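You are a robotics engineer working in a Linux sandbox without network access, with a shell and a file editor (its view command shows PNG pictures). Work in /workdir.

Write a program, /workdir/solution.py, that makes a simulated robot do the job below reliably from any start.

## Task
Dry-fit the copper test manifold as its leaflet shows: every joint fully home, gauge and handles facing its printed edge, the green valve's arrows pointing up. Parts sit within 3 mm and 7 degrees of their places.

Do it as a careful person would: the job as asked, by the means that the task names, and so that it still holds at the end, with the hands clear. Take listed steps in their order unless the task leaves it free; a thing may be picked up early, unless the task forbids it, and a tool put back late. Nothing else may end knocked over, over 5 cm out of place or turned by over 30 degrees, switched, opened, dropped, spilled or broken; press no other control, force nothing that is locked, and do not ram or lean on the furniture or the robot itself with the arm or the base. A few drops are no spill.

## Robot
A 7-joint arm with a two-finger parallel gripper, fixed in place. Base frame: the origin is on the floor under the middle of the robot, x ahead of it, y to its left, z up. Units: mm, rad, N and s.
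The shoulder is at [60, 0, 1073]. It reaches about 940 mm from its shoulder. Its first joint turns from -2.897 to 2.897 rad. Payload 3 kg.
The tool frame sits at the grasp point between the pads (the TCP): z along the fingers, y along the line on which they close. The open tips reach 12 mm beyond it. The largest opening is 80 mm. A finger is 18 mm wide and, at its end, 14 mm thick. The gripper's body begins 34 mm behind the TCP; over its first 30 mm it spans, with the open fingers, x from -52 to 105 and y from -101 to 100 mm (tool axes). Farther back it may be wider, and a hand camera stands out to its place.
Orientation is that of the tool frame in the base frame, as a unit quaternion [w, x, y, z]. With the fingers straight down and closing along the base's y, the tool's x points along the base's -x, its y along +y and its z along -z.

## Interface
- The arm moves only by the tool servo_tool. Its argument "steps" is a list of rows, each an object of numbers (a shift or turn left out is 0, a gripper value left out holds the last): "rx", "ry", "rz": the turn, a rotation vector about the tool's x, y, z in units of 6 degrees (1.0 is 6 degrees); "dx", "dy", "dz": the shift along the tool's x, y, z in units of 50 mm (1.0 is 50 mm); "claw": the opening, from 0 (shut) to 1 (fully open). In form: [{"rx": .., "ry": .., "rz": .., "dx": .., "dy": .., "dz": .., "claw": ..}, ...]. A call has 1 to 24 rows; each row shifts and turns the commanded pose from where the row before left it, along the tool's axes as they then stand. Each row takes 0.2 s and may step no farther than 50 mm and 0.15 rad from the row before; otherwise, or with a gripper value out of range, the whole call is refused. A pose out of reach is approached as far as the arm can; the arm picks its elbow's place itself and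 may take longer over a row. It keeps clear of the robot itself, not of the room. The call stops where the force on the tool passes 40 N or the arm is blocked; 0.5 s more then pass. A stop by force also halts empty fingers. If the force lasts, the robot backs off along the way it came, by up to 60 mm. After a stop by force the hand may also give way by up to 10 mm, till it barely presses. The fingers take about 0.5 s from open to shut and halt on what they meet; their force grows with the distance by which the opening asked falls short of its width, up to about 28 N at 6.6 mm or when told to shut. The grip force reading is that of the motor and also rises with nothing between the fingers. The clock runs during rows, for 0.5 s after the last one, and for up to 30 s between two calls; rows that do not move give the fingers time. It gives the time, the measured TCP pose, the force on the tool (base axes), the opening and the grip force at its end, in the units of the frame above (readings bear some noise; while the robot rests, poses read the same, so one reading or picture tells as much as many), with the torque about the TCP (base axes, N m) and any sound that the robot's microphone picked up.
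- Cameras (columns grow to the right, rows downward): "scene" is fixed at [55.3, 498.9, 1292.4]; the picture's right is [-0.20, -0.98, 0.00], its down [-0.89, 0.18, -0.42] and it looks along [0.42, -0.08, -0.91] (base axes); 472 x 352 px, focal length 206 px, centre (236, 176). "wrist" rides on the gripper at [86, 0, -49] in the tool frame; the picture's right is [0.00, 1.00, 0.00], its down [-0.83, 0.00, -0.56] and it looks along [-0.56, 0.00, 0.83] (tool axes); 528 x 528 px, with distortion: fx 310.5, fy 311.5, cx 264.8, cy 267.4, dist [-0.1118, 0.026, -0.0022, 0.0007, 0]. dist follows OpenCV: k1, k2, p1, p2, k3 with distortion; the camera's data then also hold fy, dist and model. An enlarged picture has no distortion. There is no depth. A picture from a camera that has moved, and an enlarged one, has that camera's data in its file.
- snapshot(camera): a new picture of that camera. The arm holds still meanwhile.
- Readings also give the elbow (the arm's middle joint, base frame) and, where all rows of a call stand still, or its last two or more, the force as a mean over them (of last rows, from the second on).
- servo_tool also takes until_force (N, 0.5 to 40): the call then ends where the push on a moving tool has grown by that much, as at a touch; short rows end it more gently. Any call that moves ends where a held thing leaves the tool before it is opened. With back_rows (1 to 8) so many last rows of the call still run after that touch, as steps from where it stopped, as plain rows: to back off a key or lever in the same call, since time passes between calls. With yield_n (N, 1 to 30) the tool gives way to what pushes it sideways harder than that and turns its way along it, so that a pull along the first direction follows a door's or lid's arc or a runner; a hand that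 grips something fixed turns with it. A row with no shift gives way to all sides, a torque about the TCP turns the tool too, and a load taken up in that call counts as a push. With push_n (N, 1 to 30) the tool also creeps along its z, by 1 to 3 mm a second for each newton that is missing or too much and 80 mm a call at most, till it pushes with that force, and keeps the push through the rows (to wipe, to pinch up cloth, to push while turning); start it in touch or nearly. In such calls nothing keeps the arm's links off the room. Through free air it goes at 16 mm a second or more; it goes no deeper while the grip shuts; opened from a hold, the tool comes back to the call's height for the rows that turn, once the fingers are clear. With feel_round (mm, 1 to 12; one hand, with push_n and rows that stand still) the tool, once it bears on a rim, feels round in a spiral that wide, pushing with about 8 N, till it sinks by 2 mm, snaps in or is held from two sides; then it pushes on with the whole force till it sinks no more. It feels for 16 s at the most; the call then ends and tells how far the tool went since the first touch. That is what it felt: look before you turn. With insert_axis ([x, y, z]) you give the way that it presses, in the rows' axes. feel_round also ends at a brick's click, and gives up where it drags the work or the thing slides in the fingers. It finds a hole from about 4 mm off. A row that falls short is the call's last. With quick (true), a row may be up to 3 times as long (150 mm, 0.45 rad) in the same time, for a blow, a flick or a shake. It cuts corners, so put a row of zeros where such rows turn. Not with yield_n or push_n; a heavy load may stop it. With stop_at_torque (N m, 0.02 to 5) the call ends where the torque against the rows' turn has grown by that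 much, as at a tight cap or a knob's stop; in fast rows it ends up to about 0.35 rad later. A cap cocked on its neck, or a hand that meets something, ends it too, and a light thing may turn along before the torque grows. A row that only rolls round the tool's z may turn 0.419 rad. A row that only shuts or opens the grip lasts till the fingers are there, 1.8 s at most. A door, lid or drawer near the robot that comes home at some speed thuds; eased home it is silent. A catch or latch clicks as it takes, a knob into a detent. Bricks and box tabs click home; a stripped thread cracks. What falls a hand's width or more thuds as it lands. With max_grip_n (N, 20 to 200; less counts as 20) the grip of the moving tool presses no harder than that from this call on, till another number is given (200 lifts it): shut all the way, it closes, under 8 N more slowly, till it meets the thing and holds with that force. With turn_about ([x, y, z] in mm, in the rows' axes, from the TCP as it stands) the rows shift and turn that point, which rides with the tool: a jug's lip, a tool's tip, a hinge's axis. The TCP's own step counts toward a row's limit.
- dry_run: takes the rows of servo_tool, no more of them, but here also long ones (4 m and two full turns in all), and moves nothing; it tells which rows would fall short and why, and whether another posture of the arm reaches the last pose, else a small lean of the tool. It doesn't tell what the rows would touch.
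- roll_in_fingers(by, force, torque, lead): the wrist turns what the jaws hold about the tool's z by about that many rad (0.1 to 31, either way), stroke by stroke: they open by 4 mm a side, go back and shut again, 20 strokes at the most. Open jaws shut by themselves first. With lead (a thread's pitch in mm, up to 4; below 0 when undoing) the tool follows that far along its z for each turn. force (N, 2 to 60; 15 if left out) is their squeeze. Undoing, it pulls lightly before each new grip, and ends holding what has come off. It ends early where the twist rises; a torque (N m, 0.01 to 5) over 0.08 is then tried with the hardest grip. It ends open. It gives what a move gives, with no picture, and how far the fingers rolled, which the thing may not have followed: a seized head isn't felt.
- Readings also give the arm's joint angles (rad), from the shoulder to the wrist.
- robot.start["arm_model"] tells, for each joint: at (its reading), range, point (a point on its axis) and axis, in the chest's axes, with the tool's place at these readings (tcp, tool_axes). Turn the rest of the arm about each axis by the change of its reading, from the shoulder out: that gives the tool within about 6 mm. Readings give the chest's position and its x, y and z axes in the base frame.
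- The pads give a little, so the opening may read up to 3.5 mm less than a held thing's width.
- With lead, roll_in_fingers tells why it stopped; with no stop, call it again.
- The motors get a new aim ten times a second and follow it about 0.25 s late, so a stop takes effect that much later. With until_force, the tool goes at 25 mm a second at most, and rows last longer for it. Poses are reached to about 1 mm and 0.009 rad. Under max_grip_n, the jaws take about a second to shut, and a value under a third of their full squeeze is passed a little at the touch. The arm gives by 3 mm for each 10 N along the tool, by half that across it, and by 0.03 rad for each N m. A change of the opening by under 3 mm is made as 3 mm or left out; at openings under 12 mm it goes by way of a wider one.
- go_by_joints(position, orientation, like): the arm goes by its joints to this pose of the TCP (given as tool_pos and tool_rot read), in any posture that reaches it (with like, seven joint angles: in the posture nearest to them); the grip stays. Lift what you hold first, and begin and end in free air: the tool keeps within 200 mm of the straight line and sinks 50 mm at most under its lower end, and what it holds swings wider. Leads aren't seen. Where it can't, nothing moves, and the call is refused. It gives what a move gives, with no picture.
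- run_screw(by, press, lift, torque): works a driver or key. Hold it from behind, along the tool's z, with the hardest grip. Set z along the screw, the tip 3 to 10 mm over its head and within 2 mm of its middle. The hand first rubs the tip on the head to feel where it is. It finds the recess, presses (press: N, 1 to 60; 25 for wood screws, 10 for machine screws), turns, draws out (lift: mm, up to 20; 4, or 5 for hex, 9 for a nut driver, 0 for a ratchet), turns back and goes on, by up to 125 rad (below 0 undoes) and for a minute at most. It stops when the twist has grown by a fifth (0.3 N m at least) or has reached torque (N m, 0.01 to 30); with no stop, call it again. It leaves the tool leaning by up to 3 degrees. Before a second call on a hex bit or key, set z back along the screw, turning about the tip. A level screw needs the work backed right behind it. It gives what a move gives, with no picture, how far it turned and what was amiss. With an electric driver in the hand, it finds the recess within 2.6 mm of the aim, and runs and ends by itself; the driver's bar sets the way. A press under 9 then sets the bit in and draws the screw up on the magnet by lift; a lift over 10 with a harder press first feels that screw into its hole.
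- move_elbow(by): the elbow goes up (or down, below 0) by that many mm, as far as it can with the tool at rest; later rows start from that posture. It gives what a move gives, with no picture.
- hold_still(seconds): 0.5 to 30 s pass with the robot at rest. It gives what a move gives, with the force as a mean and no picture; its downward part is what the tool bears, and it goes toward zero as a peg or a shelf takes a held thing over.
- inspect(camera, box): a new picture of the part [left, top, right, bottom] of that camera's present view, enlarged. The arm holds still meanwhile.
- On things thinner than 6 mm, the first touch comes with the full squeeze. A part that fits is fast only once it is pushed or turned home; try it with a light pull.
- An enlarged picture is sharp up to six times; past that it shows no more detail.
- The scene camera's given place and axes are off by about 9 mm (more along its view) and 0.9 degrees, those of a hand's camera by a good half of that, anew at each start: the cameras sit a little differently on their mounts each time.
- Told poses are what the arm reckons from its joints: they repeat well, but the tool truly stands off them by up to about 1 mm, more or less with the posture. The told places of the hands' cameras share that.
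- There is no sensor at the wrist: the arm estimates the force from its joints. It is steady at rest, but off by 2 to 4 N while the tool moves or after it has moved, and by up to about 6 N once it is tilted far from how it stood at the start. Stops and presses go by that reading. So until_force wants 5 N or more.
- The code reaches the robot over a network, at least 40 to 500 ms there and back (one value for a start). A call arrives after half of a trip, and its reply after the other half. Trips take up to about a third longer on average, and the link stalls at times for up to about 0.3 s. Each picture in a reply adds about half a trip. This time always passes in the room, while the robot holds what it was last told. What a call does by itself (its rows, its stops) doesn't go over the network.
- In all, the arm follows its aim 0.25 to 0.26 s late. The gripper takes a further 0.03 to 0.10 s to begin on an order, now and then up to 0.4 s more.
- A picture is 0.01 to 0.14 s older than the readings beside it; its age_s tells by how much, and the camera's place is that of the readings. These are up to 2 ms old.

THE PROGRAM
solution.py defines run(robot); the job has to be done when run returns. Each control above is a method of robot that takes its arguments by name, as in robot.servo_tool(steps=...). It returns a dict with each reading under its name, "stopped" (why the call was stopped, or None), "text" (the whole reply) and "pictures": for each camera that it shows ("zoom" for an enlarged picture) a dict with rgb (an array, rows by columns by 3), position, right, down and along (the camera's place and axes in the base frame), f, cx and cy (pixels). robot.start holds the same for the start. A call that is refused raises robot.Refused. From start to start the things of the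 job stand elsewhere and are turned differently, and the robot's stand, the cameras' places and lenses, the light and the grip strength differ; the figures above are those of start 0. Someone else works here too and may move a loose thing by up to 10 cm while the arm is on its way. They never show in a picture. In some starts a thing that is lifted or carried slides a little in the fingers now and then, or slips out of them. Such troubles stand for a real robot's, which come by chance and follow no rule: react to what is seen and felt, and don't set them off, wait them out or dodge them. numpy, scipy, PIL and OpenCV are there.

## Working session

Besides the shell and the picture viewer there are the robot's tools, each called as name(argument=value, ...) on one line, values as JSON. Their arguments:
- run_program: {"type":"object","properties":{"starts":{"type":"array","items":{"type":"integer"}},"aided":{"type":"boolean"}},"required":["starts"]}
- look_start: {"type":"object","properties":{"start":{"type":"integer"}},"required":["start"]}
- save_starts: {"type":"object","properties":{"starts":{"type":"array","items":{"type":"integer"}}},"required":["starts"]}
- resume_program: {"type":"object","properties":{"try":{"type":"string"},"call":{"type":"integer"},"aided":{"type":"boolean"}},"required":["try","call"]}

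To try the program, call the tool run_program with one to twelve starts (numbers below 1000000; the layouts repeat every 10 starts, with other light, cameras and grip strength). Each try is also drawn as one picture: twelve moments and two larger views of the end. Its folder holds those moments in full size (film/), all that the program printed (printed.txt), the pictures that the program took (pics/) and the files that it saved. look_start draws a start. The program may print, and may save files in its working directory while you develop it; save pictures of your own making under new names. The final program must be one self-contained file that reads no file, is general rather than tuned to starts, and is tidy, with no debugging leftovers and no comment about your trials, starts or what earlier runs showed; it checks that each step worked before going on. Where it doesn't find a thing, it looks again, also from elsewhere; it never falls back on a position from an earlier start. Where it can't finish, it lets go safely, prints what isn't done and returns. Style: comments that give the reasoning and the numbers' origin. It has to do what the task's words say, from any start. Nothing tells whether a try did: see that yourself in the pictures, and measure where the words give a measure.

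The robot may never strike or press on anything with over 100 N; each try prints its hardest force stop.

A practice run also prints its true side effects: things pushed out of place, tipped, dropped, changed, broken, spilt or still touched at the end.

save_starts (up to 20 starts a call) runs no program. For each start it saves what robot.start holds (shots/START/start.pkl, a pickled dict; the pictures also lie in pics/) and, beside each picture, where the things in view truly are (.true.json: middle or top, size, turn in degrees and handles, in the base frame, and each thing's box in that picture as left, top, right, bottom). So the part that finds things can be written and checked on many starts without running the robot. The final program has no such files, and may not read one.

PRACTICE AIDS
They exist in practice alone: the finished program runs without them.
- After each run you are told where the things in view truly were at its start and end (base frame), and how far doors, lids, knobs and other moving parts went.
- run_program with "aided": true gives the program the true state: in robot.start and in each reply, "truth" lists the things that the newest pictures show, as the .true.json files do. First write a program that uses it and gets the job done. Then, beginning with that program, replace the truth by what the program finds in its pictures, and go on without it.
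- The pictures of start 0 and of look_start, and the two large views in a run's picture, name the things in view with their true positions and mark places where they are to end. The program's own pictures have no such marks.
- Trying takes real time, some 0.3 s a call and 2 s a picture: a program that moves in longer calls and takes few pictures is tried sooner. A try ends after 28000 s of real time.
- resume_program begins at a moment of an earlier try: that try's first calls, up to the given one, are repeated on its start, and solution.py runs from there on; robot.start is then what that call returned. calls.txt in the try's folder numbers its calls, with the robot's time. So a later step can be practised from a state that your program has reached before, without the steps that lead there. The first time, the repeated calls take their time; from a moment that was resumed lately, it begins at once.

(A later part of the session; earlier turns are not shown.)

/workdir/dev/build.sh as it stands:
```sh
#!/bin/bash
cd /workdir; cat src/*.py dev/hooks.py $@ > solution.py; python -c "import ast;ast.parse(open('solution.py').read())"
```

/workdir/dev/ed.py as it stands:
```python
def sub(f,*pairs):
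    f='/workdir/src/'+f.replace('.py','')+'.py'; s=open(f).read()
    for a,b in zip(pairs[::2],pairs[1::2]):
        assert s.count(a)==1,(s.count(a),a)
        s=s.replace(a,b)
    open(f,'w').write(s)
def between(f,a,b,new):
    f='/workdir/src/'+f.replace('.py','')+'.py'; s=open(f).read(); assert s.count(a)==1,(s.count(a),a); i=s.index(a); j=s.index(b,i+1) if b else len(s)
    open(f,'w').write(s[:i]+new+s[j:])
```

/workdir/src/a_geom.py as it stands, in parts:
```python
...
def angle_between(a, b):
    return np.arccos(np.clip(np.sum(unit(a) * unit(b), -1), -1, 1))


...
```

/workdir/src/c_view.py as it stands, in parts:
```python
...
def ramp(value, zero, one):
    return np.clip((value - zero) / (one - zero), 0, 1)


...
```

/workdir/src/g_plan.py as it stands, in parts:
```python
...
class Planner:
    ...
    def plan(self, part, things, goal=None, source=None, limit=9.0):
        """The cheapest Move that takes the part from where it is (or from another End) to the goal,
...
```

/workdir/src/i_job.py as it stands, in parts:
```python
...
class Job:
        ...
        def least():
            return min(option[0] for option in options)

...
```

```bash
cd /workdir/dev && cat > e1.py <<'EOF'
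from ed import *
between('i_job',
"""        for end, toll in ends:
            if least() > 4 and (move""",
"""        # Else it's first laid where""",
"""        # A leaning hand's camera is too low to see well how far off a joint is. That makes it worth
        # more to stand a lying part up first.
        worth = 0
        for end, toll in ends:
            if least() + worth > 4 and (move := plan(part, things, end, here)):
                options.append((move.cost + toll - worth, move, toll == 0))
                worth = 3 * part.lies * ramp(angle_between((move.goal @ move.grip)[:3, 2], -Z), 0.5, 0.8)
""")
EOF
python e1.py && cd .. && bash dev/build.sh; sed -n 198,236p src/i_job.py; cd dev; export OMP_NUM_THREADS=1 OPENBLAS_NUM_THREADS=1 ALL=1; (timeout 550 python cover.py 300 308 tail:lie gauge:lie cock:lie silen:lie 2>&1 | cut -c1-160 > /tmp/c1.txt &  timeout 550 python cover.py 300 308 short:lie bend:lie wheel:lie long:lie 2>&1 | cut -c1-160 > /tmp/c2.txt; wait); cat /tmp/c1.txt /tmp/c2.txt
```

```text
    def plan_move(self, part, slot=None):
        """The next Move for a part, or None, and whether it goes into the slot. It does if the part
        is of that kind and one grip serves both ends at ease; else the part is put where it can be
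        gripped better, standing if it can be. Each such stop on the bench costs 2."""
        kind, things, plan, options = part.kind, self.things(part), self.planner.plan, [(np.inf, None, False)]
        hold = self.planner.take(part, things)
        if hold is None:
            return None, False

        def least():
            return min(option[0] for option in options)

        here = End(alike(part), 0.0, 0.5, hold.skew)
        ends = [(self.resting_places(part, things, [kind.standing]), 2)]
        if slot and kind is slot.kind and not hold.skew:
            ends.insert(0, (End(self.slot_pose(slot) @ equivalents(kind, flips=kind is BEND), 0.0, 1.0), 0))
        # A leaning hand's camera is too low to see well how far off a joint is. That makes it worth
        # more to stand a lying part up first.
        worth = 0
        for end, toll in ends:
            if least() + worth > 4 and (move := plan(part, things, end, here)):
                options.append((move.cost + toll - worth, move, toll == 0))
                worth = 3 * part.lies * ramp(angle_between((move.goal @ move.grip)[:3, 2], -Z), 0.5, 0.8)
        # Else it's first laid where it can be raised from; that place is found from the far end.
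        for rests in [kind.lying] + ([] if kind.spins else [[part.pose[:3, :3]]]):
            for end, toll in ends[::-1]:
                if least() > 6.5 and (later := plan(part, things, end, self.resting_places(part, things, rests))):
                    if move := plan(part, things, End(later.source @ equivalents(kind), 0.0, 0.5), here):
                        options.append((move.cost + 1 + (later.cost + toll) / 2 + 3, move, False))
        # As a last resort, any other place and face may do better than this one.
        for rests in (kind.lying, alike(part)[:1, :3, :3]):
            if least() < np.inf:
                break
            if move := plan(part, things, self.resting_places(part, things, rests, 2), here, 14):
                options.append((move.cost, move, False))
        return min(options, key=lambda option: option[0])[1:]

    def access(self, part, things):
        """What it costs to take hold of a part; 5 stands for all that's worse."""
   300 True [51, -103] 16 ahose3.3/11/23-11 ahose3.9/11/22-68 Fhose0.6/22/0-0 5
   301 True [212, -208] 99 ahose1.4/22/6-0 ahose4.3/11/22-68 Fhose0.6/22/0-0 5
   302 True [187, 129] 93 early ahose1.7/22/6-0 ahose2.1/22/11-11 ahose4.3/11/23-68 Fhose0.7/22/11-11 7
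   303 False early !the hand cannot get at the hose tail 1
   304 True [113, -166] 157 ahose4.1/11/50-34 Fhose0.6/22/11-11 4
   305 True [173, -78] 32 ahose2.7/22/s0.35/17-11 ahose4.0/11/23-68 Fhose0.6/22/0-0 5
   306 True [-190, -189] 156 ahose4.2/11/5-79 Fhose0.5/22/0-0 4
   307 False early !the hand cannot get at the hose tail 1
tail:lie 6 of 8 moves 17 67 s
   300 True [-117, -151] 16 agaug1.2/50/0-0 agaug3.4/50/45-45 Fgaug0.1/22/11-11 5
   301 True [-378, -230] 99 agaug3.8/50/11-79 Fgaug0.4/50/0-0 4
   302 True [458, -36] 93 agaug1.5/50/0-0 agaug3.8/50/11-79 Fgaug0.3/22/11-11 5
   303 True [-151, -166] 77 agaug6.4/50/45-49 Fgaug0.2/22/0-0 4
   304 True [-325, -243] 157 agaug3.1/50/22-69 Fgaug0.4/22/11-11 4
   305 True [118, -133] 32 agaug1.2/50/0-0 agaug3.2/50/23-67 Fgaug0.1/22/0-0 5
   306 True [442, -238] 156 agaug3.1/50/23-69 Fgaug0.1/22/0-0 4
   307 True [141, 94] 48 early agaug1.5/50/11-11 Fgaug6.2/50/0-90 5
gauge:lie 8 of 8 moves 19 49 s
   300 True [47, -133] 67 aball5.4/21/14-79 Fball0.2/28/0-0 4
   301 True [212, -208] 117 aball4.8/21/14-79 Fball0.2/28/0-0 4
   302 True [47, -173] 164 Fball3.8/46/45-45 3
   303 True [27, -152] 60 aball4.6/46/23-67 Fball0.3/28/0-0 4
   304 True [113, -166] 9 Fball3.5/46/34-56 3
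   305 True [41, -216] 114 aball4.2/46/23-67 Fball0.2/28/0-0 4
   306 True [329, 119] 63 aball3.3/21/25-79 Fball0.8/21/0-0 4
   307 False early !the hand cannot get at the ball cock 1
cock:lie 7 of 8 moves 12 29 s
   300 True [51, -103] 16 Fsile6.3/21/17-90 3
   301 True [212, -208] 99 Fsile6.3/21/9-90 3
   302 True [187, 129] 93 early asile1.8/24/2-11 Fsile3.4/24/34-56 5
   303 True [27, -152] 77 Fsile4.6/24/20-79 3
   304 True [113, -166] 157 Fsile3.9/24/31-68 3
   305 True [173, -78] 32 early asile2.4/21/17-0 Fsile3.3/24/34-56 5
   306 True [-190, -189] 156 Fsile3.9/24/31-68 3
   307 False early !the hand cannot get at the silencer 1
silen:lie 7 of 8 moves 9 13 s
   300 True [-117, -151] 157 ashor4.1/16/22-68 Fshor0.0/16/0-0 4
   301 True [-147, 103] 27 early ashor4.4/50/26-4 ashor4.0/16/22-68 Fshor0.0/16/0-0 6
   302 True [458, -36] 74 ashor4.6/16/22-68 Fshor0.2/16/11-11 4
   303 False early !the hand cannot get at the short riser 1
   304 True [-325, -243] 99 ashor4.1/16/23-68 Fshor0.1/16/0-0 4
   305 True [118, -133] 24 ashor4.3/16/23-68 Fshor0.1/16/0-0 4
   306 True [432, 73] 63 ashor4.8/16/11-79 Fshor0.1/16/0-0 4
   307 True [141, 94] 62 early ashor2.1/16/11-11 ashor3.7/50/0-0 ashor4.5/16/22-68 !the arm fell short of  Fshor4.3/16/45-45 8
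short:lie 7 of 8 moves 17 46 s
   300 True [51, -103] 16 N[-19. -17.] N[-45. -40.] Fretu6.9/20/48-45 5
   301 True [212, -208] 99 aretu2.6/20/8-8 Fretu7.2/20/48-45 4
   302 True [187, 129] 93 early aretu2.3/20/8-8 Fretu7.8/20/48-45 5
   303 True [27, -152] 77 Fretu8.2/20/48-45 3
   304 True [113, -166] 157 Fretu7.2/20/48-45 3
   305 True [41, -216] 32 Fretu7.0/20/48-45 3
   306 True [-190, -189] 156 Fretu7.0/20/48-45 3
   307 False early !the hand cannot get at the return bend 1
bend:lie 7 of 8 moves 9 293 s
   300 True [-117, -151] 106 awhee4.8/21/15-79 Fwhee0.7/21/3-0 4
   301 True [-147, 103] 9 early awhee2.2/9/10-10 awhee4.6/21/15-79 Fwhee1.0/21/12-11 6
   302 True [458, -36] 3 awhee4.4/21/15-79 Fwhee1.2/21/12-11 4
   303 True [-151, -166] 167 awhee4.6/21/15-79 Fwhee0.9/21/12-11 4
   304 True [-325, -243] 67 awhee4.4/21/15-79 Fwhee0.6/21/3-0 4
   305 True [118, -133] 122 awhee4.5/21/15-79 Fwhee0.8/21/3-0 4
   306 True [442, -238] 66 awhee4.5/21/15-79 Fwhee0.8/21/3-0 4
   307 True [141, 94] 138 early awhee4.8/21/15-79 Fwhee0.6/21/3-0 5
wheel:lie 8 of 8 moves 17 31 s
   300 True [51, -103] 16 along3.0/16/11-79 Flong0.1/16/0-0 4
   301 True [212, -208] 99 along3.0/16/0-90 Flong0.1/16/0-0 4
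   302 True [47, -173] 93 along3.0/16/11-79 Flong0.3/16/11-11 4
   303 True [27, -152] 77 along2.9/16/11-79 Flong0.0/16/0-0 4
   304 True [113, -166] 157 along3.0/16/11-79 Flong0.1/16/0-0 4
   305 True [173, -78] 32 along3.2/16/23-68 Flong0.0/16/0-0 4
   306 True [-190, -189] 156 along2.9/16/0-90 Flong0.0/16/0-0 4
   307 True [132, -197] 48 along2.9/16/0-90 Flong0.0/16/0-0 4
long:lie 8 of 8 moves 16 34 s
```

run_program(starts=[140,141,142,143,144], aided=true)

```text
start 140: the program ran to its end; ended at 1277 s after 654 calls; force stops 0; side effects: none; picture: runs/044_start140/film.png
truly, at the start (base frame, mm): short copper riser middle [125.0, 733.0, 755.0], turned -76.0 degrees; blue ball cock middle [597.0, -49.0, 760.0], turned -141.0 degrees; short copper riser middle [140.0, 356.0, 755.0], turned 77.0 degrees; manifold gauge middle [782.0, 120.0, 770.0], turned 87.0 degrees; medium copper riser middle [293.0, 619.0, 785.0], turned -45.0 degrees; wheel valve middle [433.0, 174.0, 757.0], turned -76.0 degrees; hose tail middle [211.0, 758.0, 755.0], turned -104.0 degrees; medium copper riser middle [255.0, 658.0, 785.0], turned -45.0 degrees; check valve middle [542.0, 443.0, 759.0], turned -122.0 degrees; short copper riser middle [217.0, 445.0, 755.0], turned -137.0 degrees; return bend middle [233.0, 332.0, 763.0], turned 113.0 degrees; long copper riser middle [216.0, 697.0, 821.0], turned -45.0 degrees; short copper riser middle [136.0, 425.0, 755.0], turned -162.0 degrees; blue ball cock middle [313.0, 229.0, 760.0], turned -171.0 degrees; short copper riser middle [157.0, 601.0, 773.0], turned 0.0 degrees; air silencer middle [535.0, 234.0, 741.0], turned 6.0 degrees
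truly, at the end (base frame, mm): short copper riser middle [346.0, 516.0, 871.0], turned 17.0 degrees; blue ball cock middle [340.0, 510.0, 834.0], turned -44.0 degrees; short copper riser middle [452.0, 410.0, 894.0], turned 84.0 degrees; manifold gauge middle [346.0, 516.0, 918.0], turned -45.0 degrees; medium copper riser middle [399.0, 463.0, 810.0], turned 139.0 degrees; wheel valve middle [381.0, 446.0, 856.0], turned -46.0 degrees; hose tail middle [397.0, 461.0, 892.0], turned 62.0 degrees; medium copper riser middle [453.0, 410.0, 809.0], turned -102.0 degrees; check valve middle [452.0, 410.0, 858.0], turned 90.0 degrees; short copper riser middle [346.0, 516.0, 797.0], turned -118.0 degrees; return bend middle [479.0, 384.0, 934.0], turned 135.0 degrees; long copper riser middle [506.0, 357.0, 845.0], turned -27.0 degrees; short copper riser middle [558.0, 304.0, 871.0], turned 4.0 degrees; blue ball cock middle [552.0, 297.0, 834.0], turned -45.0 degrees; air silencer middle [558.0, 303.0, 903.0], turned -3.0 degrees; fittings board middle [635.0, 147.0, 747.0], turned -44.0 degrees
The manifold is dry-fitted and checked.
fitted 16 calls 654 real 791 cpu 156

start 141: the program ran to its end; ended at 1542 s after 732 calls; force stops 0; side effects: none; picture: runs/044_start141/film.png
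truly, at the start (base frame, mm): short copper riser middle [66.0, 592.0, 738.0], turned -135.0 degrees; blue ball cock middle [267.0, 544.0, 779.0], turned 162.0 degrees; short copper riser middle [225.0, 615.0, 774.0], turned -116.0 degrees; manifold gauge middle [473.0, 483.0, 770.0], turned 178.0 degrees; medium copper riser middle [152.0, 760.0, 785.0], turned -45.0 degrees; wheel valve middle [344.0, 342.0, 757.0], turned 163.0 degrees; hose tail middle [78.0, 545.0, 755.0], turned -53.0 degrees; medium copper riser middle [113.0, 799.0, 785.0], turned -45.0 degrees; check valve middle [649.0, 296.0, 777.0], turned 132.0 degrees; short copper riser middle [238.0, 734.0, 755.0], turned 47.0 degrees; return bend middle [-56.0, 817.0, 763.0], turned 81.0 degrees; long copper riser middle [74.0, 838.0, 821.0], turned -45.0 degrees; short copper riser middle [257.0, 704.0, 755.0], turned 28.0 degrees; blue ball cock middle [539.0, 137.0, 742.0], turned 39.0 degrees; short copper riser middle [36.0, 684.0, 773.0], turned 4.0 degrees; air silencer middle [535.0, 497.0, 755.0], turned 31.0 degrees
truly, at the end (base frame, mm): short copper riser middle [311.0, 552.0, 894.0], turned 86.0 degrees; blue ball cock middle [199.0, 651.0, 834.0], turned -45.0 degrees; short copper riser middle [205.0, 657.0, 871.0], turned 39.0 degrees; manifold gauge middle [204.0, 657.0, 918.0], turned -45.0 degrees; medium copper riser middle [258.0, 604.0, 810.0], turned -39.0 degrees; wheel valve middle [240.0, 587.0, 856.0], turned -46.0 degrees; hose tail middle [256.0, 602.0, 892.0], turned -2.0 degrees; medium copper riser middle [311.0, 552.0, 809.0], turned 30.0 degrees; check valve middle [311.0, 552.0, 858.0], turned -170.0 degrees; return bend middle [338.0, 525.0, 934.0],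 turned -45.0 degrees; long copper riser middle [364.0, 499.0, 845.0], turned -128.0 degrees; short copper riser middle [205.0, 658.0, 797.0], turned 16.0 degrees; blue ball cock middle [410.0, 439.0, 834.0], turned -45.0 degrees; short copper riser middle [416.0, 445.0, 871.0], turned 50.0 degrees; air silencer middle [416.0, 445.0, 903.0], turned -85.0 degrees; fittings board middle [528.0, 287.0, 747.0], turned -48.0 degrees
Set back: the short riser slipped out of the fingers.
Set back: the medium riser slipped out of the fingers.
Set back: the ball cock is not where it was seen.
Set back: the short riser slipped out of the fingers.
The manifold is dry-fitted and checked.
fitted 16 calls 732 real 952 cpu 220

start 142: the program ran to its end; ended at 1173 s after 659 calls; force stops 0; side effects: none; picture: runs/044_start142/film.png
truly, at the start (base frame, mm): short copper riser middle [392.0, 9.0, 755.0], turned -14.0 degrees; blue ball cock middle [632.0, -172.0, 760.0], turned 94.0 degrees; short copper riser middle [686.0, 300.0, 755.0], turned -128.0 degrees; manifold gauge middle [420.0, -317.0, 788.0], turned -22.0 degrees; medium copper riser middle [606.0, 325.0, 785.0], turned -90.0 degrees; wheel valve middle [383.0, -408.0, 757.0], turned -88.0 degrees; hose tail middle [588.0, 20.0, 774.0], turned -98.0 degrees; medium copper riser middle [606.0, 380.0, 785.0], turned -90.0 degrees; check valve middle [381.0, -203.0, 759.0], turned -118.0 degrees; short copper riser middle [573.0, 473.0, 755.0], turned -72.0 degrees; return bend middle [455.0, 132.0, 763.0], turned -106.0 degrees; long copper riser middle [607.0, 435.0, 821.0], turned -90.0 degrees; short copper riser middle [640.0, 263.0, 755.0], turned -30.0 degrees; blue ball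 cock middle [693.0, -332.0, 760.0], turned 57.0 degrees; short copper riser middle [520.0, 404.0, 773.0], turned 77.0 degrees; air silencer middle [539.0, -257.0, 773.0], turned 93.0 degrees
truly, at the end (base frame, mm): blue ball cock middle [550.0, 170.0, 834.0], turned -90.0 degrees; short copper riser middle [559.0, 170.0, 871.0], turned 5.0 degrees; manifold gauge middle [558.0, 170.0, 918.0], turned -90.0 degrees; medium copper riser middle [560.0, 95.0, 810.0], turned -53.0 degrees; wheel valve middle [535.0, 95.0, 856.0], turned -90.0 degrees; hose tail middle [557.0, 95.0, 892.0], turned -166.0 degrees; medium copper riser middle [560.0, 20.0, 809.0], turned -53.0 degrees; check valve middle [560.0, 20.0, 858.0], turned 137.0 degrees; short copper riser middle [560.0, 20.0, 894.0], turned -129.0 degrees; return bend middle [560.0, -18.0, 934.0], turned 90.0 degrees; long copper riser middle [560.0, -55.0, 845.0], turned -75.0 degrees; short copper riser middle [560.0, 170.0, 797.0], turned 99.0 degrees; blue ball cock middle [550.0, -130.0, 834.0], turned -90.0 degrees; short copper riser middle [559.0, -130.0, 871.0], turned 36.0 degrees; air silencer middle [558.0, -130.0, 903.0], turned -150.0 degrees; fittings board middle [489.0, -306.0, 747.0], turned -93.0 degrees
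Set back: the robot refused a move (it found no way there; nothing moved).
The manifold is dry-fitted and checked.
fitted 16 calls 659 real 765 cpu 157

start 143: the program ran to its end; ended at 1212 s after 662 calls; force stops 0; side effects: none; picture: runs/044_start143/film.png
truly, at the start (base frame, mm): blue ball cock middle [464.0, 106.0, 760.0], turned 128.0 degrees; short copper riser middle [516.0, 585.0, 755.0], turned -134.0 degrees; manifold gauge middle [677.0, -32.0, 770.0], turned 105.0 degrees; medium copper riser middle [646.0, 422.0, 785.0], turned -79.0 degrees; wheel valve middle [637.0, -114.0, 765.0], turned -62.0 degrees; hose tail middle [428.0, 573.0, 740.0], turned 17.0 degrees; medium copper riser middle [636.0, 476.0, 785.0], turned -79.0 degrees; check valve middle [608.0, -256.0, 759.0], turned -3.0 degrees; short copper riser middle [381.0, 298.0, 755.0], turned 74.0 degrees; return bend middle [559.0, 140.0, 774.0], turned 70.0 degrees; long copper riser middle [626.0, 531.0, 821.0], turned -79.0 degrees; short copper riser middle [680.0, 284.0, 755.0], turned -157.0 degrees; blue ball cock middle [732.0, -247.0, 760.0], turned 17.0 degrees; short copper riser middle [680.0, 582.0, 755.0], turned -34.0 degrees; air silencer middle [650.0, 117.0, 774.0], turned 85.0 degrees; fittings board middle [509.0, -138.0, 747.0], turned -87.0 degrees
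truly, at the end (base frame, mm): blue ball cock middle [601.0, 320.0, 834.0], turned -90.0 degrees; manifold gauge middle [609.0, 320.0, 918.0], turned -90.0 degrees; medium copper riser middle [610.0, 245.0, 810.0], turned 169.0 degrees; wheel valve middle [585.0, 245.0, 856.0], turned -89.0 degrees; hose tail middle [608.0, 245.0, 892.0], turned -15.0 degrees; medium copper riser middle [610.0, 170.0, 809.0], turned 96.0 degrees; check valve middle [610.0, 170.0, 858.0], turned -144.0 degrees; short copper riser middle [609.0, 320.0, 871.0], turned -129.0 degrees; return bend middle [610.0, 133.0, 934.0], turned -90.0 degrees; long copper riser middle [610.0, 95.0, 845.0], turned -51.0 degrees; blue ball cock middle [601.0, 20.0, 834.0], turned -90.0 degrees; short copper riser middle [610.0, 170.0, 894.0], turned -69.0 degrees; air silencer middle [609.0, 20.0, 903.0], turned -73.0 degrees; manifold leaflet middle [822.0, 166.0, 863.0], turned -87.0 degrees; fittings board middle [509.0, -138.0, 747.0], turned -87.0 degrees
Set back: the short riser seems to have been moved.
The manifold is dry-fitted and checked.
fitted 16 calls 662 real 757 cpu 154

start 144: the program ran to its end; ended at 1380 s after 626 calls; force stops 0; side effects: none; picture: runs/044_start144/film.png
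truly, at the start (base frame, mm): short copper riser middle [302.0, 476.0, 755.0], turned -7.0 degrees; blue ball cock middle [558.0, 29.0, 760.0], turned -57.0 degrees; short copper riser middle [1.0, 724.0, 755.0], turned -132.0 degrees; manifold gauge middle [510.0, 99.0, 788.0], turned 86.0 degrees; medium copper riser middle [244.0, 718.0, 785.0], turned -38.0 degrees; wheel valve middle [670.0, 144.0, 748.0], turned -107.0 degrees; hose tail middle [279.0, 698.0, 755.0], turned 115.0 degrees; medium copper riser middle [201.0, 752.0, 785.0], turned -38.0 degrees; check valve middle [339.0, 335.0, 759.0], turned 99.0 degrees; short copper riser middle [-8.0, 518.0, 755.0], turned -148.0 degrees; return bend middle [194.0, 494.0, 763.0], turned 107.0 degrees; long copper riser middle [157.0, 785.0, 821.0], turned -38.0 degrees; short copper riser middle [288.0, 546.0, 774.0], turned 147.0 degrees; blue ball cock middle [391.0, 189.0, 760.0], turned 37.0 degrees; short copper riser middle [-35.0, 595.0, 755.0], turned -100.0 degrees; air silencer middle [583.0, 456.0, 755.0], turned 118.0 degrees
truly, at the end (base frame, mm): short copper riser middle [276.0, 587.0, 797.0], turned -166.0 degrees; blue ball cock middle [481.0, 368.0, 834.0], turned -45.0 degrees; short copper riser middle [276.0, 587.0, 871.0], turned 97.0 degrees; manifold gauge middle [276.0, 586.0, 918.0], turned -45.0 degrees; medium copper riser middle [328.0, 534.0, 810.0], turned -150.0 degrees; wheel valve middle [311.0, 516.0, 856.0], turned -45.0 degrees; hose tail middle [326.0, 532.0, 892.0], turned -134.0 degrees; medium copper riser middle [382.0, 481.0, 809.0], turned -79.0 degrees; check valve middle [382.0, 481.0, 858.0], turned -140.0 degrees; short copper riser middle [487.0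, 374.0, 871.0], turned -152.0 degrees; return bend middle [408.0, 454.0, 934.0], turned 135.0 degrees; long copper riser middle [435.0, 428.0, 845.0], turned -53.0 degrees; short copper riser middle [488.0, 375.0, 797.0], turned 129.0 degrees; blue ball cock middle [269.0, 580.0, 834.0], turned -44.0 degrees; short copper riser middle [382.0, 481.0, 894.0], turned -112.0 degrees; air silencer middle [487.0, 374.0, 903.0], turned 169.0 degrees
The manifold is dry-fitted and checked.
fitted 16 calls 626 real 813 cpu 154
```

```bash
cd /workdir && cp -r src dev/bak/src_044 && cat dev/mkfinal.py && python dev/mkfinal.py && python dev/lint.py; wc solution.py; cat src/a_geom.py
```

```text
# builds the final solution.py: the sources without the lines that end in "# dev"
import glob,re
s=''.join(open(f).read() for f in sorted(glob.glob('/workdir/src/*.py')))
s='\n'.join(l for l in s.split('\n') if not l.rstrip().endswith('# dev'))
assert '# dev' not in s
compile(s,'solution.py','exec'); open('/workdir/solution.py','w').write(s); print(len(s.split('\n')),'lines')
2749 lines
long lines []
unused def run
[]
  2748  18923 146826 solution.py
"""Dry-fits the copper test manifold as its leaflet shows.

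Every part is modelled as a few coloured solids. The hand camera is calibrated on the manifold;
parts are then sought by their colours and placed by laying their models' edges on the pictures.
The slots are filled in the leaflet's order, one move at a time: look at the part afresh, choose
a grip and a way that are clear, measure how it sits in the fingers, push it home by touch, and
check it from the side. A part that lies, or is the wrong way up, is first turned on the bench.
After any mishap the program looks again and carries on from what it sees.
"""

import sys  # dev
from collections import Counter, namedtuple
from functools import lru_cache
from itertools import product

import cv2
import numpy as np
from scipy import ndimage
from scipy.spatial import cKDTree
from scipy.spatial.transform import Rotation

# ----------------------------------------------------------------------------- geometry
# A pose is a 4 x 4 matrix; lengths are in mm and angles in rad.

X, Y, Z = np.eye(3)
CUBE = np.array([[x, y, z] for x in (-1, 1) for y in (-1, 1) for z in (-1, 1)], float)


def unit(v):
    v = np.asarray(v, float)
    return v / np.maximum(np.linalg.norm(v, axis=-1, keepdims=True), 1e-12)


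def rot(vector):
    return Rotation.from_rotvec(np.array(vector, float)).as_matrix()


def rotvec(R):
    return Rotation.from_matrix(R).as_rotvec()


def pose(R=np.eye(3), p=(0, 0, 0)):
    R, p = np.asarray(R, float), np.asarray(p, float)
    T = np.zeros(np.broadcast_shapes(R.shape[:-2], p.shape[:-1]) + (4, 4))
    T[..., :3, :3], T[..., :3, 3], T[..., 3, 3] = R, p, 1
    return T


def inverse(T):
    Rt = np.swapaxes(T[..., :3, :3], -1, -2)
    return pose(Rt, -(Rt @ T[..., :3, 3:])[..., 0])


def apply(T, points):
    return np.asarray(points, float) @ np.swapaxes(T[..., :3, :3], -1, -2) + (
        T[:3, 3] if T.ndim == 2 else T[..., None, :3, 3])


def shifted(T, by):
    return pose(T[..., :3, :3], T[..., :3, 3] + by)


def frame_along(axis):
    """Some rotation whose z is the given axis."""
    z = unit(axis)
    x = unit(np.cross(Y if abs(z[1]) < 0.9 else X, z))
    return np.column_stack([x, np.cross(z, x), z])


def angle_between(a, b):
    return np.arccos(np.clip(np.sum(unit(a) * unit(b), -1), -1, 1))


def wrap(angle):
    return (angle + np.pi) % (2 * np.pi) - np.pi


def heading(v):
    return np.arctan2(v[1], v[0])


class Cone:
    """A cone or cylinder from a to b. `rims` lists the circles (0 at a, 1 at b; radius) that
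    show as edges; `sides` is False where the true outline is not round (a hexagon, say); `bore`
    is the radius of a hole along it."""

    def __init__(self, a, b, ra, rb, colour, rims=None, sides=True, bore=-np.inf):
        a, b = np.array(a, float), np.array(b, float)
        self.frame, self.length = pose(frame_along(b - a), a), np.linalg.norm(b - a)
        self.ra, self.rb, self.bore, self.colour, self.sides = ra, rb, bore, colour, sides
        self.rims = [(0, ra), (1, rb)] if rims is None else rims
        self.into = inverse(self.frame)
        self.corners = apply(self.frame, CUBE * [max(ra, rb), max(ra, rb), self.length / 2] + Z * self.length / 2)

    def distance(self, points):
        q = apply(self.into, points)
        z, off = q[..., 2], np.hypot(q[..., 0], q[..., 1])
        radius = self.ra + (self.rb - self.ra) * np.clip(z / self.length, 0, 1)
        u, v = np.maximum(off - radius, self.bore - off), np.abs(z - self.length / 2) - self.length / 2
        return np.hypot(np.maximum(u, 0), np.maximum(v, 0)) + np.minimum(np.maximum(u, v), 0)

    def entry(self, eye, rays):
        """The least t at which eye + t * ray is inside; infinite where the ray misses."""
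        o, d = apply(self.into, eye), rays @ self.frame[:3, :3]
        k = (self.rb - self.ra) / self.length
        r, dz = self.ra + k * o[2], np.where(np.abs(d[:, 2]) < 1e-9, 1e-9, d[:, 2])
        a = d[:, 0] ** 2 + d[:, 1] ** 2 - (k * dz) ** 2
        a = np.where(np.abs(a) < 1e-9, 1e-9, a)
        b = o[0] * d[:, 0] + o[1] * d[:, 1] - r * k * dz
        square = b * b - a * (o[0] ** 2 + o[1] ** 2 - r * r)
        root = np.sqrt(np.maximum(square, 0))
        t0, t1 = (-b - root) / a, (-b + root) / a
        # A ray steeper than the cone's side stays inside it toward the wide end.
        near = np.where((a < 0) & (k * dz < 0), -np.inf, t0)
        far = np.where((a < 0) & (k * dz > 0), np.inf, t1)
        s0, s1 = -o[2] / dz, (self.length - o[2]) / dz
        near, far = np.maximum(near, np.minimum(s0, s1)), np.minimum(far, np.maximum(s0, s1))
        return np.where((square > 0) & (near < far) & (near > 0), near, np.inf)

    def edges(self, eye, pitch):
        """Points on the rims and on the outline as seen from the eye, with their tangents."""
        points, tangents = [np.zeros((0, 3))], [np.zeros((0, 3))]
        for end, r in self.rims:
            t = np.linspace(0, 2 * np.pi, max(8, int(2 * np.pi * r / pitch)), endpoint=False)
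            points.append(np.column_stack([r * np.cos(t), r * np.sin(t), 0 * t + end * self.length]))
            tangents.append(np.column_stack([-np.sin(t), np.cos(t), 0 * t]))
        o, k = apply(self.into, eye), (self.rb - self.ra) / self.length
        cosine = (self.ra + k * o[2]) / max(np.hypot(o[0], o[1]), 1e-6)
        if self.sides and abs(cosine) < 0.98:
            n = max(1, int(self.length / pitch))
            z = (np.arange(n) + 0.5) / n * self.length
            for t in heading(o) + np.array([1, -1]) * np.arccos(cosine):
                out = np.array([np.cos(t), np.sin(t), 0])
                points.append(np.outer(self.ra + k * z, out) + np.outer(z, Z))
                tangents.append(np.tile(unit(k * out + Z), (n, 1)))
        return apply(self.frame, np.vstack(points)), np.vstack(tangents) @ self.frame[:3, :3].T

    def surface(self, pitch):
        rings = [(self.ra + (self.rb - self.ra) * s, s * self.length)
                 for s in np.linspace(0, 1, int(np.ceil(self.length / pitch)) + 1)]
        rings += [(r, z) for top, z in ((self.ra, 0), (self.rb, self.length))
                  for r in np.arange(top - pitch, 0, -pitch)]
        points = []
        for r, z in rings:
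            t = np.linspace(0, 2 * np.pi, int(np.ceil(2 * np.pi * r / pitch)), endpoint=False)
            points.append(np.column_stack([r * np.cos(t), r * np.sin(t), 0 * t + z]))
        return apply(self.frame, np.vstack(points))


class Box:
    """A box between two corners, given in `frame`, with its edges rounded by `r`."""

    def __init__(self, low, high, colour, frame=np.eye(4), sides=True, r=0.0):
        low, high = np.array(low, float), np.array(high, float)
        self.frame = frame @ pose(p=(low + high) / 2)
        self.half, self.colour, self.sides, self.r = np.abs(high - low) / 2, colour, sides, r
        self.into, self.corners = inverse(self.frame), apply(self.frame, CUBE * self.half)

    def distance(self, points):
        q = np.abs(apply(self.into, points)) - self.half
        return np.linalg.norm(np.maximum(q, 0), axis=-1) + np.minimum(q.max(-1), 0)

    def entry(self, eye, rays):
        o, d = apply(self.into, eye), rays @ self.frame[:3, :3]
        d = np.where(np.abs(d) < 1e-9, 1e-9, d)
        half = self.half - 0.3 * self.r     # the largest sharp box inside the rounded one
        a, b = (-half - o) / d, (half - o) / d
        near, far = np.minimum(a, b).max(1), np.maximum(a, b).min(1)
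        return np.where((near < far) & (near > 0), near, np.inf)

    def edges(self, eye, pitch):
        points, tangents, core = [np.zeros((0, 3))], [np.zeros((0, 3))], self.half - self.r
        for i, along in enumerate(np.eye(3) if self.sides else []):
            n = max(1, int(2 * core[i] / pitch))
            for corner in np.roll([(0, 1, 1), (0, 1, -1), (0, -1, 1), (0, -1, -1)], i, 1):
                out = unit(np.cross(along, apply(self.into, eye) - corner * core))
                out *= np.sign(out @ corner)
                # A rounded edge shows only where it's the outline.
                if self.r == 0 or (out * corner).min() >= 0:
                    points.append((corner + np.outer((2 * np.arange(n) + 1) / n - 1, along)) * core + self.r * out)
                    tangents.append(np.tile(along, (n, 1)))
        return apply(self.frame, np.vstack(points)), np.vstack(tangents) @ self.frame[:3, :3].T

    def surface(self, pitch):
        axes = [np.linspace(-h, h, int(np.ceil(2 * h / pitch)) + 1) for h in self.half]
        grid = np.stack(np.meshgrid(*axes), -1).reshape(-1, 3)
        return apply(self.frame, grid[(np.abs(grid) > self.half - 1e-6).any(1)])


class Tube:
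    """A bent round bar, as a string of balls that lie close together along its spine."""

    def __init__(self, spine, r, colour):
        self.spine, self.r, self.colour, self.tree = spine, r, colour, cKDTree(spine)
        self.along = unit(np.gradient(spine, axis=0))
        self.step = np.linalg.norm(np.diff(spine, axis=0), axis=1).mean()
        self.corners = np.where(CUBE > 0, spine.max(0) + r, spine.min(0) - r)

    def distance(self, points):
        return self.tree.query(points)[0] - self.r

    def entry(self, eye, rays):
        a, b = np.sum(rays ** 2, 1)[:, None], rays @ (self.spine - eye).T
        square = b * b - a * (np.sum((self.spine - eye) ** 2, 1) - self.r ** 2)
        return np.where((square > 0) & (b > 0), (b - np.sqrt(np.abs(square))) / a, np.inf).min(1)

    def rings(self, axes, pitch, n):
        """Spine points a pitch apart, and n directions round each, square to its axis."""
        pick, turn = np.s_[::max(1, round(pitch / self.step))], np.linspace(0, 2 * np.pi, n, endpoint=False)
        u = unit(np.cross(axes[pick], (0.01, 1, 0.02)))
        out = np.cos(turn)[:, None, None] * u + np.sin(turn)[:, None, None] * np.cross(unit(axes[pick]), u)
        return self.spine[pick], self.along[pick], out

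    def edges(self, eye, pitch):
        """Of each ball's outline, the bits that its neighbours leave bare."""
        centres, along, out = self.rings(self.spine - eye, pitch, 32)
        bare = np.abs(np.sum(out * along, -1)) < 0.1
        return (centres + self.r * out)[bare], unit(np.cross(out, centres - eye))[bare]

    def surface(self, pitch):
        centres, _, out = self.rings(self.along, pitch, int(2 * np.pi * self.r / pitch) + 1)
        return (centres + self.r * out).reshape(-1, 3)


class Shape:
    """A rigid union of cones, boxes and tubes."""

    def __init__(self, solids):
        self.solids, self.skins, self.grid = solids, {}, None
        corners = np.vstack([s.corners for s in solids])
        self.centre, self.half = (corners.max(0) + corners.min(0)) / 2, (corners.max(0) - corners.min(0)) / 2
        self.reach = np.linalg.norm(corners - self.centre, axis=1).max()

    def distance(self, points):
        return np.min([s.distance(points) for s in self.solids], axis=0)

    def gap(self, xyz, apron=20, pitch=2):
        """The distance again, but quick for many points, given as three rows: within the apron
        it's read from a grid, and farther off it's taken to the bounding box."""
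        xyz = xyz - np.float32(self.centre[:, None])
        gap = (np.abs(xyz) - np.float32(self.half[:, None])).max(0)
        near = np.flatnonzero(gap < apron)
        if len(self.solids) == 1:
            gap[near] = self.distance(xyz[:, near].T + self.centre)
        elif len(near):
            corner = self.half + apron
            if self.grid is None:
                nodes = np.moveaxis(np.indices((2 * corner / pitch).astype(int) + 2), 0, -1)
                self.grid = np.array([self.distance(self.centre - corner + pitch * layer) for layer in nodes])
            gap[near] = ndimage.map_coordinates(self.grid, (xyz[:, near] + corner[:, None]) / pitch, order=1)
        return gap

    def entries(self, eye, rays):
        return np.array([s.entry(eye, rays) for s in self.solids])

    def hides(self, eye, points, slack=0.6):
        """Which points lie more than the slack behind the surface, seen from the eye."""
        rays = points - eye
        length = np.linalg.norm(rays, axis=1)
        hidden = np.zeros(len(points), bool)
        near = np.linalg.norm(np.cross(rays, self.centre - eye), axis=1) < self.reach * length
        if near.any():
            hidden[near] = (1 - self.entries(eye, rays[near]).min(0)) * length[near] > slack
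        return hidden

    def edges(self, eye, pitch):
        """The edge points that the shape itself doesn't hide, with their tangents."""
        found = [s.edges(eye, pitch) for s in self.solids]
        points, tangents = (np.vstack(column) for column in zip(*found))
        # A ray along an outline only grazes its own cone, so it's aimed a hair to each side.
        aside = 0.05 * unit(np.cross(points - eye, tangents))
        seen = ~(self.hides(eye, points + aside) & self.hides(eye, points - aside))
        return points[seen], tangents[seen]

    def skin(self, pitch):
        """Points on the outer surface, about a pitch apart."""
        if pitch not in self.skins:
            points = np.vstack([s.surface(pitch) for s in self.solids])
            self.skins[pitch] = points[self.distance(points) > -0.3]
        return self.skins[pitch]


def spread_out(points, n):
    """So many of the points, each as far as can be from those before it."""
    far, chosen = np.linalg.norm(points - points.mean(0), axis=1), []
    for _ in range(n):
        chosen.append(points[far.argmax()])
        away = np.linalg.norm(points - chosen[-1], axis=1)
        far = away if len(chosen) == 1 else np.minimum(far, away)
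    return np.array(chosen)
```

```bash
cd /workdir && cat src/h_arm.py src/d_arm.py
```

```text
# ----------------------------------------------------------------------------- moving

class Mishap(Exception):
    """A step went otherwise than planned; the job looks afresh and tries again."""


class Dropped(Mishap):
    """The fingers are empty when they shouldn't be."""


class Arm:
    """The robot's calls, with a check of each reply."""

    def __init__(self, robot):
        self.robot, self.now = robot, robot.start
        self.chain = Chain(robot.start)
        self.planner = Planner(self.chain)
        self.lens = robot.start['pictures']['wrist']
        self.camera = Camera(inverse(self.tool) @ told_pose(self.lens))
        self.held = None    # the part between the fingers, posed in the tool's frame
        self.ceiling = self.chain.shoulder[2]       # a height at which the hand clears everything

    @property
    def tool(self):
        w, x, y, z = self.now['tool_rot']
        return pose(Rotation.from_quat([x, y, z, w]).as_matrix(), self.now['tool_pos'])

    @property
    def opening(self):
        return self.now['grip_width']

    @property
    def loose_opening(self):
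        """The opening that frees what the fingers are shut on."""
        return min(self.opening + PLAY, 80)

    @property
    def load(self):
        """The held part in the base frame."""
        return Thing(self.held.kind, self.tool @ self.held.pose)

    def call(self, control, **arguments):
        before = self.opening
        try:
            self.now = control(**arguments)
        except self.robot.Refused as refusal:
            raise Mishap(f'the robot refused a move ({refusal})') from None
        trace(self, arguments)  # dev
        if self.held and (self.opening < min(before - 7, 6) or 'left the tool' in self.now['text']):
            raise Dropped(f'the {self.held.kind.name} slipped out of the fingers')

    def servo(self, rows, **options):
        self.call(self.robot.servo_tool, steps=rows, **options)

    def feel(self, path, force):
        """Goes along a path till the push has grown by the force; True if it has."""
        rows = rows_along(path)
        for first in range(0, len(rows), 24):
            self.servo(rows[first:first + 24], **({'until_force': force} if force else {}))
            if self.now['stopped']:
                return True
            if 'out of reach' in self.now['text']:
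                self.planner.refused.append(path[-1])
                raise Mishap('the arm fell short of a pose')
        return False

    def land(self, goal, force, pitch, early):
        """Goes to a pose by touch; True if it got to within `early` of it. The force reading jumps
        by a few newtons as the arm starts, so a stop before that has to come twice to count."""
        for _ in range(2):
            self.feel(line(self.tool, goal, pitch), force)
            if np.linalg.norm((self.tool - goal)[:3, 3]) < early:
                return True
            log('  early', (self.tool - goal)[:3, 3], self.now['force'], self.now['stopped'])  # dev
        return False

    def glide(self, path):
        """Goes along a path that should be free."""
        if self.feel(path, None):
            raise Mishap(f"the arm was stopped on its way ({self.now['stopped']})")

    def shift(self, by):
        self.glide(line(self.tool, shifted(self.tool, by)))

    def settle(self, goal):
        """Takes out what is left between the tool and a pose close by."""
        self.glide(line(self.tool, goal, 12))

    def open(self, width):
        self.held = None
        self.servo([{'claw': min(width / 80, 1.0)}, {}])

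    def shut(self):
        self.servo([{'claw': 0.0}, {}, {}, {}])

    def outline(self):
        """Points on the fingers and on what they hold."""
        points = hand_points(self.opening)
        return points if self.held is None else np.vstack([points, self.held.skin(5)])

    @property
    def headroom(self):
        """The height at which the hand and its load clear everything."""
        return self.ceiling + (self.held.kind.height if self.held else 0)

    def go(self, goal, things, then=None, may_rise=True):
        """Takes the tool to a goal by the lowest clear way, in a posture from which it can go on
        to the pose `then`. Rows let the elbow drift toward the joints' ends; where that would
        cramp the arm, it goes high over everything by its joints, into a fresh posture."""
        planner, start, now = self.planner, self.tool, self.now['joint angles']
        then, points = goal if then is None else then, self.outline()
        (fresh,), (ease,) = self.chain.postures(then[None])
        cramped = []
        for legs, posture in planner.routes(now, start, goal, then, points, things, self.headroom):
            if self.chain.ease(posture) > min(ease[0] - 0.1, 0.08 if self.held else 0.22):
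                return self.travel(legs)
            cramped.append((self.chain.ease(posture), legs))
        # The way down is found backward from a good posture at its end, so it leads to that.
        up = planner.way_up(now, start, points, things, self.headroom)
        for posture in fresh[ease > -1] if up else ():
            before = self.chain.follow(posture, line(then, goal))
            if before is not None and (down := planner.way_up(before[-1], goal, points, things, self.headroom)):
                self.travel(up[0])
                self.swing(down[0][-1][-1], down[1])
                return self.travel(backward(down[0]))
        if cramped:
            return self.travel(max(cramped, key=lambda route: route[0])[1])
        if may_rise and not up:
            self.rise(things)
            return self.go(goal, things, then, may_rise=False)
        planner.refused.append(then)
        raise Mishap('no clear way was found for the hand')

    def rise(self, things):
        """Takes the hand up over everything; out of a tight spot, it first goes in small steps."""
        for _ in range(20):
            here = self.now['joint angles'], self.tool, self.outline(), things
            if up := self.planner.way_up(*here, self.headroom):
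                return self.travel(up[0])
            if (step := self.planner.wriggle(*here)) is not None:
                log('wriggle', (step - self.tool)[:3, 3])  # dev
                self.settle(step)
        raise Mishap('the hand is hemmed in')

    def swing(self, goal, posture):
        """Goes to a pose high up by the joints."""
        x, y, z, w = Rotation.from_matrix(goal[:3, :3]).as_quat().tolist()
        self.call(self.robot.go_by_joints, position=goal[:3, 3].tolist(), orientation=[w, x, y, z],
                  like=posture.tolist())

    def travel(self, legs):
        """One call for each leg, since the arm cuts the corners within a call."""
        for leg in legs:
            if np.abs(leg[-1] - self.tool)[:3].dot([100, 100, 100, 1]).max() > 1.5:
                self.glide(np.concatenate([self.tool[None], leg[1:]]))

    def picture(self, point=None, radius=None):
        """The hand camera's whole view, or the part of it within a radius of a point."""
        if point is None:
            return self.camera.take(self.robot.snapshot(camera='wrist')['pictures']['wrist'], self.opening)
        return self.picture_of(point[None], radius)

    def picture_of(self, points, margin):
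        """An enlarged picture that shows these points, with a margin (mm) round each."""
        local = apply(inverse(self.tool @ self.camera.in_tool @ self.camera.error), points)
        size, scale = len(self.lens['rgb']), self.lens['f'] / np.maximum(local[:, 2:], 40)
        centre = self.lens['cx'], self.lens['cy']
        low, high = (np.clip(centre + edge((local[:, :2] + side * margin) * scale, 0), 0, size)
                     for edge, side in ((np.min, -1), (np.max, 1)))
        half = max((high - low).max() / 2, size / 12)     # it's sharp up to six times
        middle = np.clip((low + high) / 2, half, size - half)
        box = [int(round(edge)) for edge in (*(middle - half), *(middle + half))]
        return self.camera.take(self.robot.inspect(camera='wrist', box=box)['pictures']['zoom'], self.opening)


# ----------------------------------------------------------------------------- arm

def downward(look, lean=0.0):
    """Fingers down with the camera looking toward the heading `look`; `lean` swings the
    fingertips that way."""
    return rot(Z * look) @ rot(-Y * lean) @ np.diag([-1.0, 1.0, -1.0])


class Chain:
    """The arm's kinematics from the model that the robot reports, for many postures at once."""

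    def __init__(self, start):
        model = start['arm_model']
        chest = pose(np.array(start['chest axes']).T, start['chest position'])
        self.at = np.array(model['at'])
        self.low, self.high = np.array(model['range']).T
        self.low[3] = max(self.low[3], 0.5)     # the controller never straightens the elbow further
        self.points = apply(chest, model['point'])
        self.axes = unit(np.array(model['axis']) @ chest[:3, :3].T)
        self.tool = chest @ pose(Rotation.from_matrix(np.array(model['tool_axes']).T).as_matrix(),
                                 model['tcp'])
        self.shoulder = self.points[0]
        self.bones = np.linalg.norm(self.points[[0, 5]] - self.points[3], axis=1)
        self.wrist = apply(inverse(self.tool), self.points[5])

    def forward(self, q):
        """The tool's pose, and a point on each joint's axis with that axis."""
        T, points, axes = np.tile(np.eye(4), (len(q), 1, 1)), [], []
        for point, axis, turn in zip(self.points, self.axes, (q - self.at).T):
            points.append(T[:, :3, :3] @ point + T[:, :3, 3])
            axes.append(T[:, :3, :3] @ axis)
            R = rot(np.outer(turn, axis))
            T = T @ pose(R, point - R @ point)
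        return T @ self.tool, np.stack(points, 1), np.stack(axes, 1)

    def room(self, q):
        """How far the nearest joint is from its end. The elbow's last 0.2 rad add only 5 mm of
        reach, less than the model may be off, so they don't count."""
        return np.minimum(q - self.low - 0.2 * (np.arange(7) == 3), self.high - q).min(-1)

    def most_room(self, places, fingers):
        """The elbow's room at best, with the TCP at these places and the fingers in these directions.
        The wrist may be anywhere on a circle round the hand."""
        offset = places + self.wrist[2] * fingers - self.shoulder
        along = np.sum(offset * fingers, -1)
        aside = np.sqrt(np.maximum(np.sum(offset ** 2, -1) - along ** 2, 0)) - np.hypot(*self.wrist[:2])
        bend = np.arccos(np.clip((along ** 2 + aside ** 2 - self.bones @ self.bones) / (2 * self.bones.prod()), -1, 1))
        return bend - 0.23      # the arm is straight at 0.47

    def solve(self, q, goals, rounds, tidy=0.0):
        """Damped least squares from q toward the goals. With `tidy` the spare freedom keeps the
        elbow up and the joints off their ends. Gives the postures and what is left over (mm,
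        a turn counting as its arc at 300 mm)."""
        for i in range(rounds + 1):
            T, points, axes = self.forward(q)
            miss = np.hstack([goals[:, :3, 3] - T[:, :3, 3],
                              300 * rotvec(goals[:, :3, :3] @ np.swapaxes(T[:, :3, :3], 1, 2))])
            left = np.linalg.norm(miss, axis=1)
            if i == rounds:
                return q, left
            Jt = np.concatenate([np.cross(axes, T[:, None, :3, 3] - points), 300 * axes], 2)
            J = np.swapaxes(Jt, 1, 2)
            undo = Jt @ np.linalg.inv(J @ Jt + np.eye(6) * (25 + 0.02 * left[:, None, None] ** 2))
            wish = np.maximum(self.low + 0.6 - q, 0) - np.maximum(q - self.high + 0.6, 0)
            wish[:, 2] -= 0.4 * q[:, 2]
            wish *= tidy * (i < rounds - 3)
            step = wish + (undo @ (miss[..., None] - J @ wish[..., None]))[..., 0]
            q = np.clip(q + step / np.maximum(np.abs(step).max(1, keepdims=True) / 0.5, 1), self.low, self.high)

    def ease(self, q):
        """A posture's room up to 0.5, less something for an elbow far to the side, and for a wrist
        that is turned over or bent back past straight: from there the fingers can't be set upright."""
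        elbow = np.abs(q[..., 2])
        wrist = np.maximum(np.abs(q[..., 4]) - 1.7, 0) + np.maximum(0.1 - q[..., 5], 0)
        return np.minimum(self.room(q), 0.5) - 0.04 * elbow - 0.3 * np.maximum(elbow - 0.9, 0) - 0.8 * wrist

    def postures(self, goals):
        """Three elbow-up postures for each tool pose, the easiest first, and their ease, which
        is -1 where the pose is out of reach."""
        q = np.tile([0, 0.3, 0, 2.0, 0, 0.8, 0], (len(goals), 3, 1))
        q[..., 0] = heading((goals[:, :3, 3] - 200 * goals[:, :3, 2] - self.shoulder).T)[:, None]
        q[..., 4] = 0, 1.2, -1.2
        q[..., 6] = np.clip(-self.roll(goals)[:, None] - 0.7 * q[..., 4], self.low[6], self.high[6])
        q, left = self.solve(q.reshape(-1, 7), goals.repeat(3, 0), 22, tidy=0.6)
        ease = np.where((left < 1) & (self.room(q) > 0.08), self.ease(q), -1)
        order = np.argsort(-ease.reshape(-1, 3), 1) + 3 * np.arange(len(goals))[:, None]
        return q[order], ease[order]

    def polar(self, T):
        """A tool pose as azimuth, radius and height about the shoulder, its lean (two numbers,
        along and across the radius) and its roll. The roll is wrapped opposite the middle of the
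        last joint's range, so that going straight between such numbers never winds the wrist up."""
        offset = T[..., :3, 3] - self.shoulder
        azimuth = np.arctan2(offset[..., 1], offset[..., 0])
        R = rot(-azimuth[..., None] * Z) @ T[..., :3, :3]
        lean = unit(np.cross(-Z, R[..., 2])) * angle_between(-Z, R[..., 2])[..., None]
        upright = rot(-lean) @ R
        middle = -(self.low[6] + self.high[6]) / 2
        roll = middle + wrap(np.arctan2(-upright[..., 1, 0], -upright[..., 0, 0]) - middle)
        return np.stack([azimuth, np.hypot(offset[..., 0], offset[..., 1]), T[..., 2, 3],
                         lean[..., 0], lean[..., 1], roll], -1)

    def roll(self, T):
        return self.polar(T)[..., 5]

    def cartesian(self, numbers):
        azimuth, radius, height, u, v, roll = numbers.T
        R = (rot(np.outer(azimuth, Z)) @ rot(np.column_stack([u, v, 0 * u])) @ rot(np.outer(roll, Z))
             @ downward(0))
        return pose(R, np.column_stack([self.shoulder[0] + radius * np.cos(azimuth),
                                        self.shoulder[1] + radius * np.sin(azimuth), height]))

    def arc(self, a, b, pitch=25.0):
        """Poses from a to b, going round the robot rather than past it."""
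        a, b = self.polar(a), self.polar(b)
        span = np.abs(b - a) * [max(a[1], b[1]), 1, 1, 200, 200, 200]
        n = int(np.ceil(max(np.linalg.norm(span[:3]), np.linalg.norm(span[3:]), 1) / pitch))
        return self.cartesian(a + np.outer(np.linspace(0, 1, n + 1), b - a))

    def follow(self, q, path):
        """The postures along a path if the joints move as little as they can; None if it fails."""
        postures, q = [], np.array([q], float)
        for goal in path:
            q, left = self.solve(q, goal[None], 3)
            if left[0] > 3:
                return None
            postures.append(q[0])
        return np.array(postures)


def line(a, b, pitch=25.0):
    """Poses along the straight way from a to b, a turn counting as its arc at 200 mm."""
    turn, shift = rotvec(b[:3, :3] @ a[:3, :3].T), b[:3, 3] - a[:3, 3]
    n = int(np.ceil(max(np.linalg.norm(shift), 200 * np.linalg.norm(turn), 1e-3) / pitch))
    s = np.linspace(0, 1, n + 1)
    return pose(rot(np.outer(s, turn)) @ a[:3, :3], a[:3, 3] + np.outer(s, shift))


def backward(legs):
    return [leg[::-1] for leg in legs[::-1]]


def rows_along(path):
    """servo_tool's rows from pose to pose: shifts in units of 50 mm, turns in units of 6 degrees.
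    Steps are split so that none passes a row's limit of 0.15 rad."""
    path = np.concatenate([path[:1]] + [line(a, b, 29)[1:] for a, b in zip(path, path[1:])])
    steps = inverse(path[:-1]) @ path[1:]
    values = np.hstack([steps[:, :3, 3] / 50, rotvec(steps[:, :3, :3]) / np.radians(6)])
    return [dict(zip(('dx', 'dy', 'dz', 'rx', 'ry', 'rz'), map(float, row))) for row in values]
```

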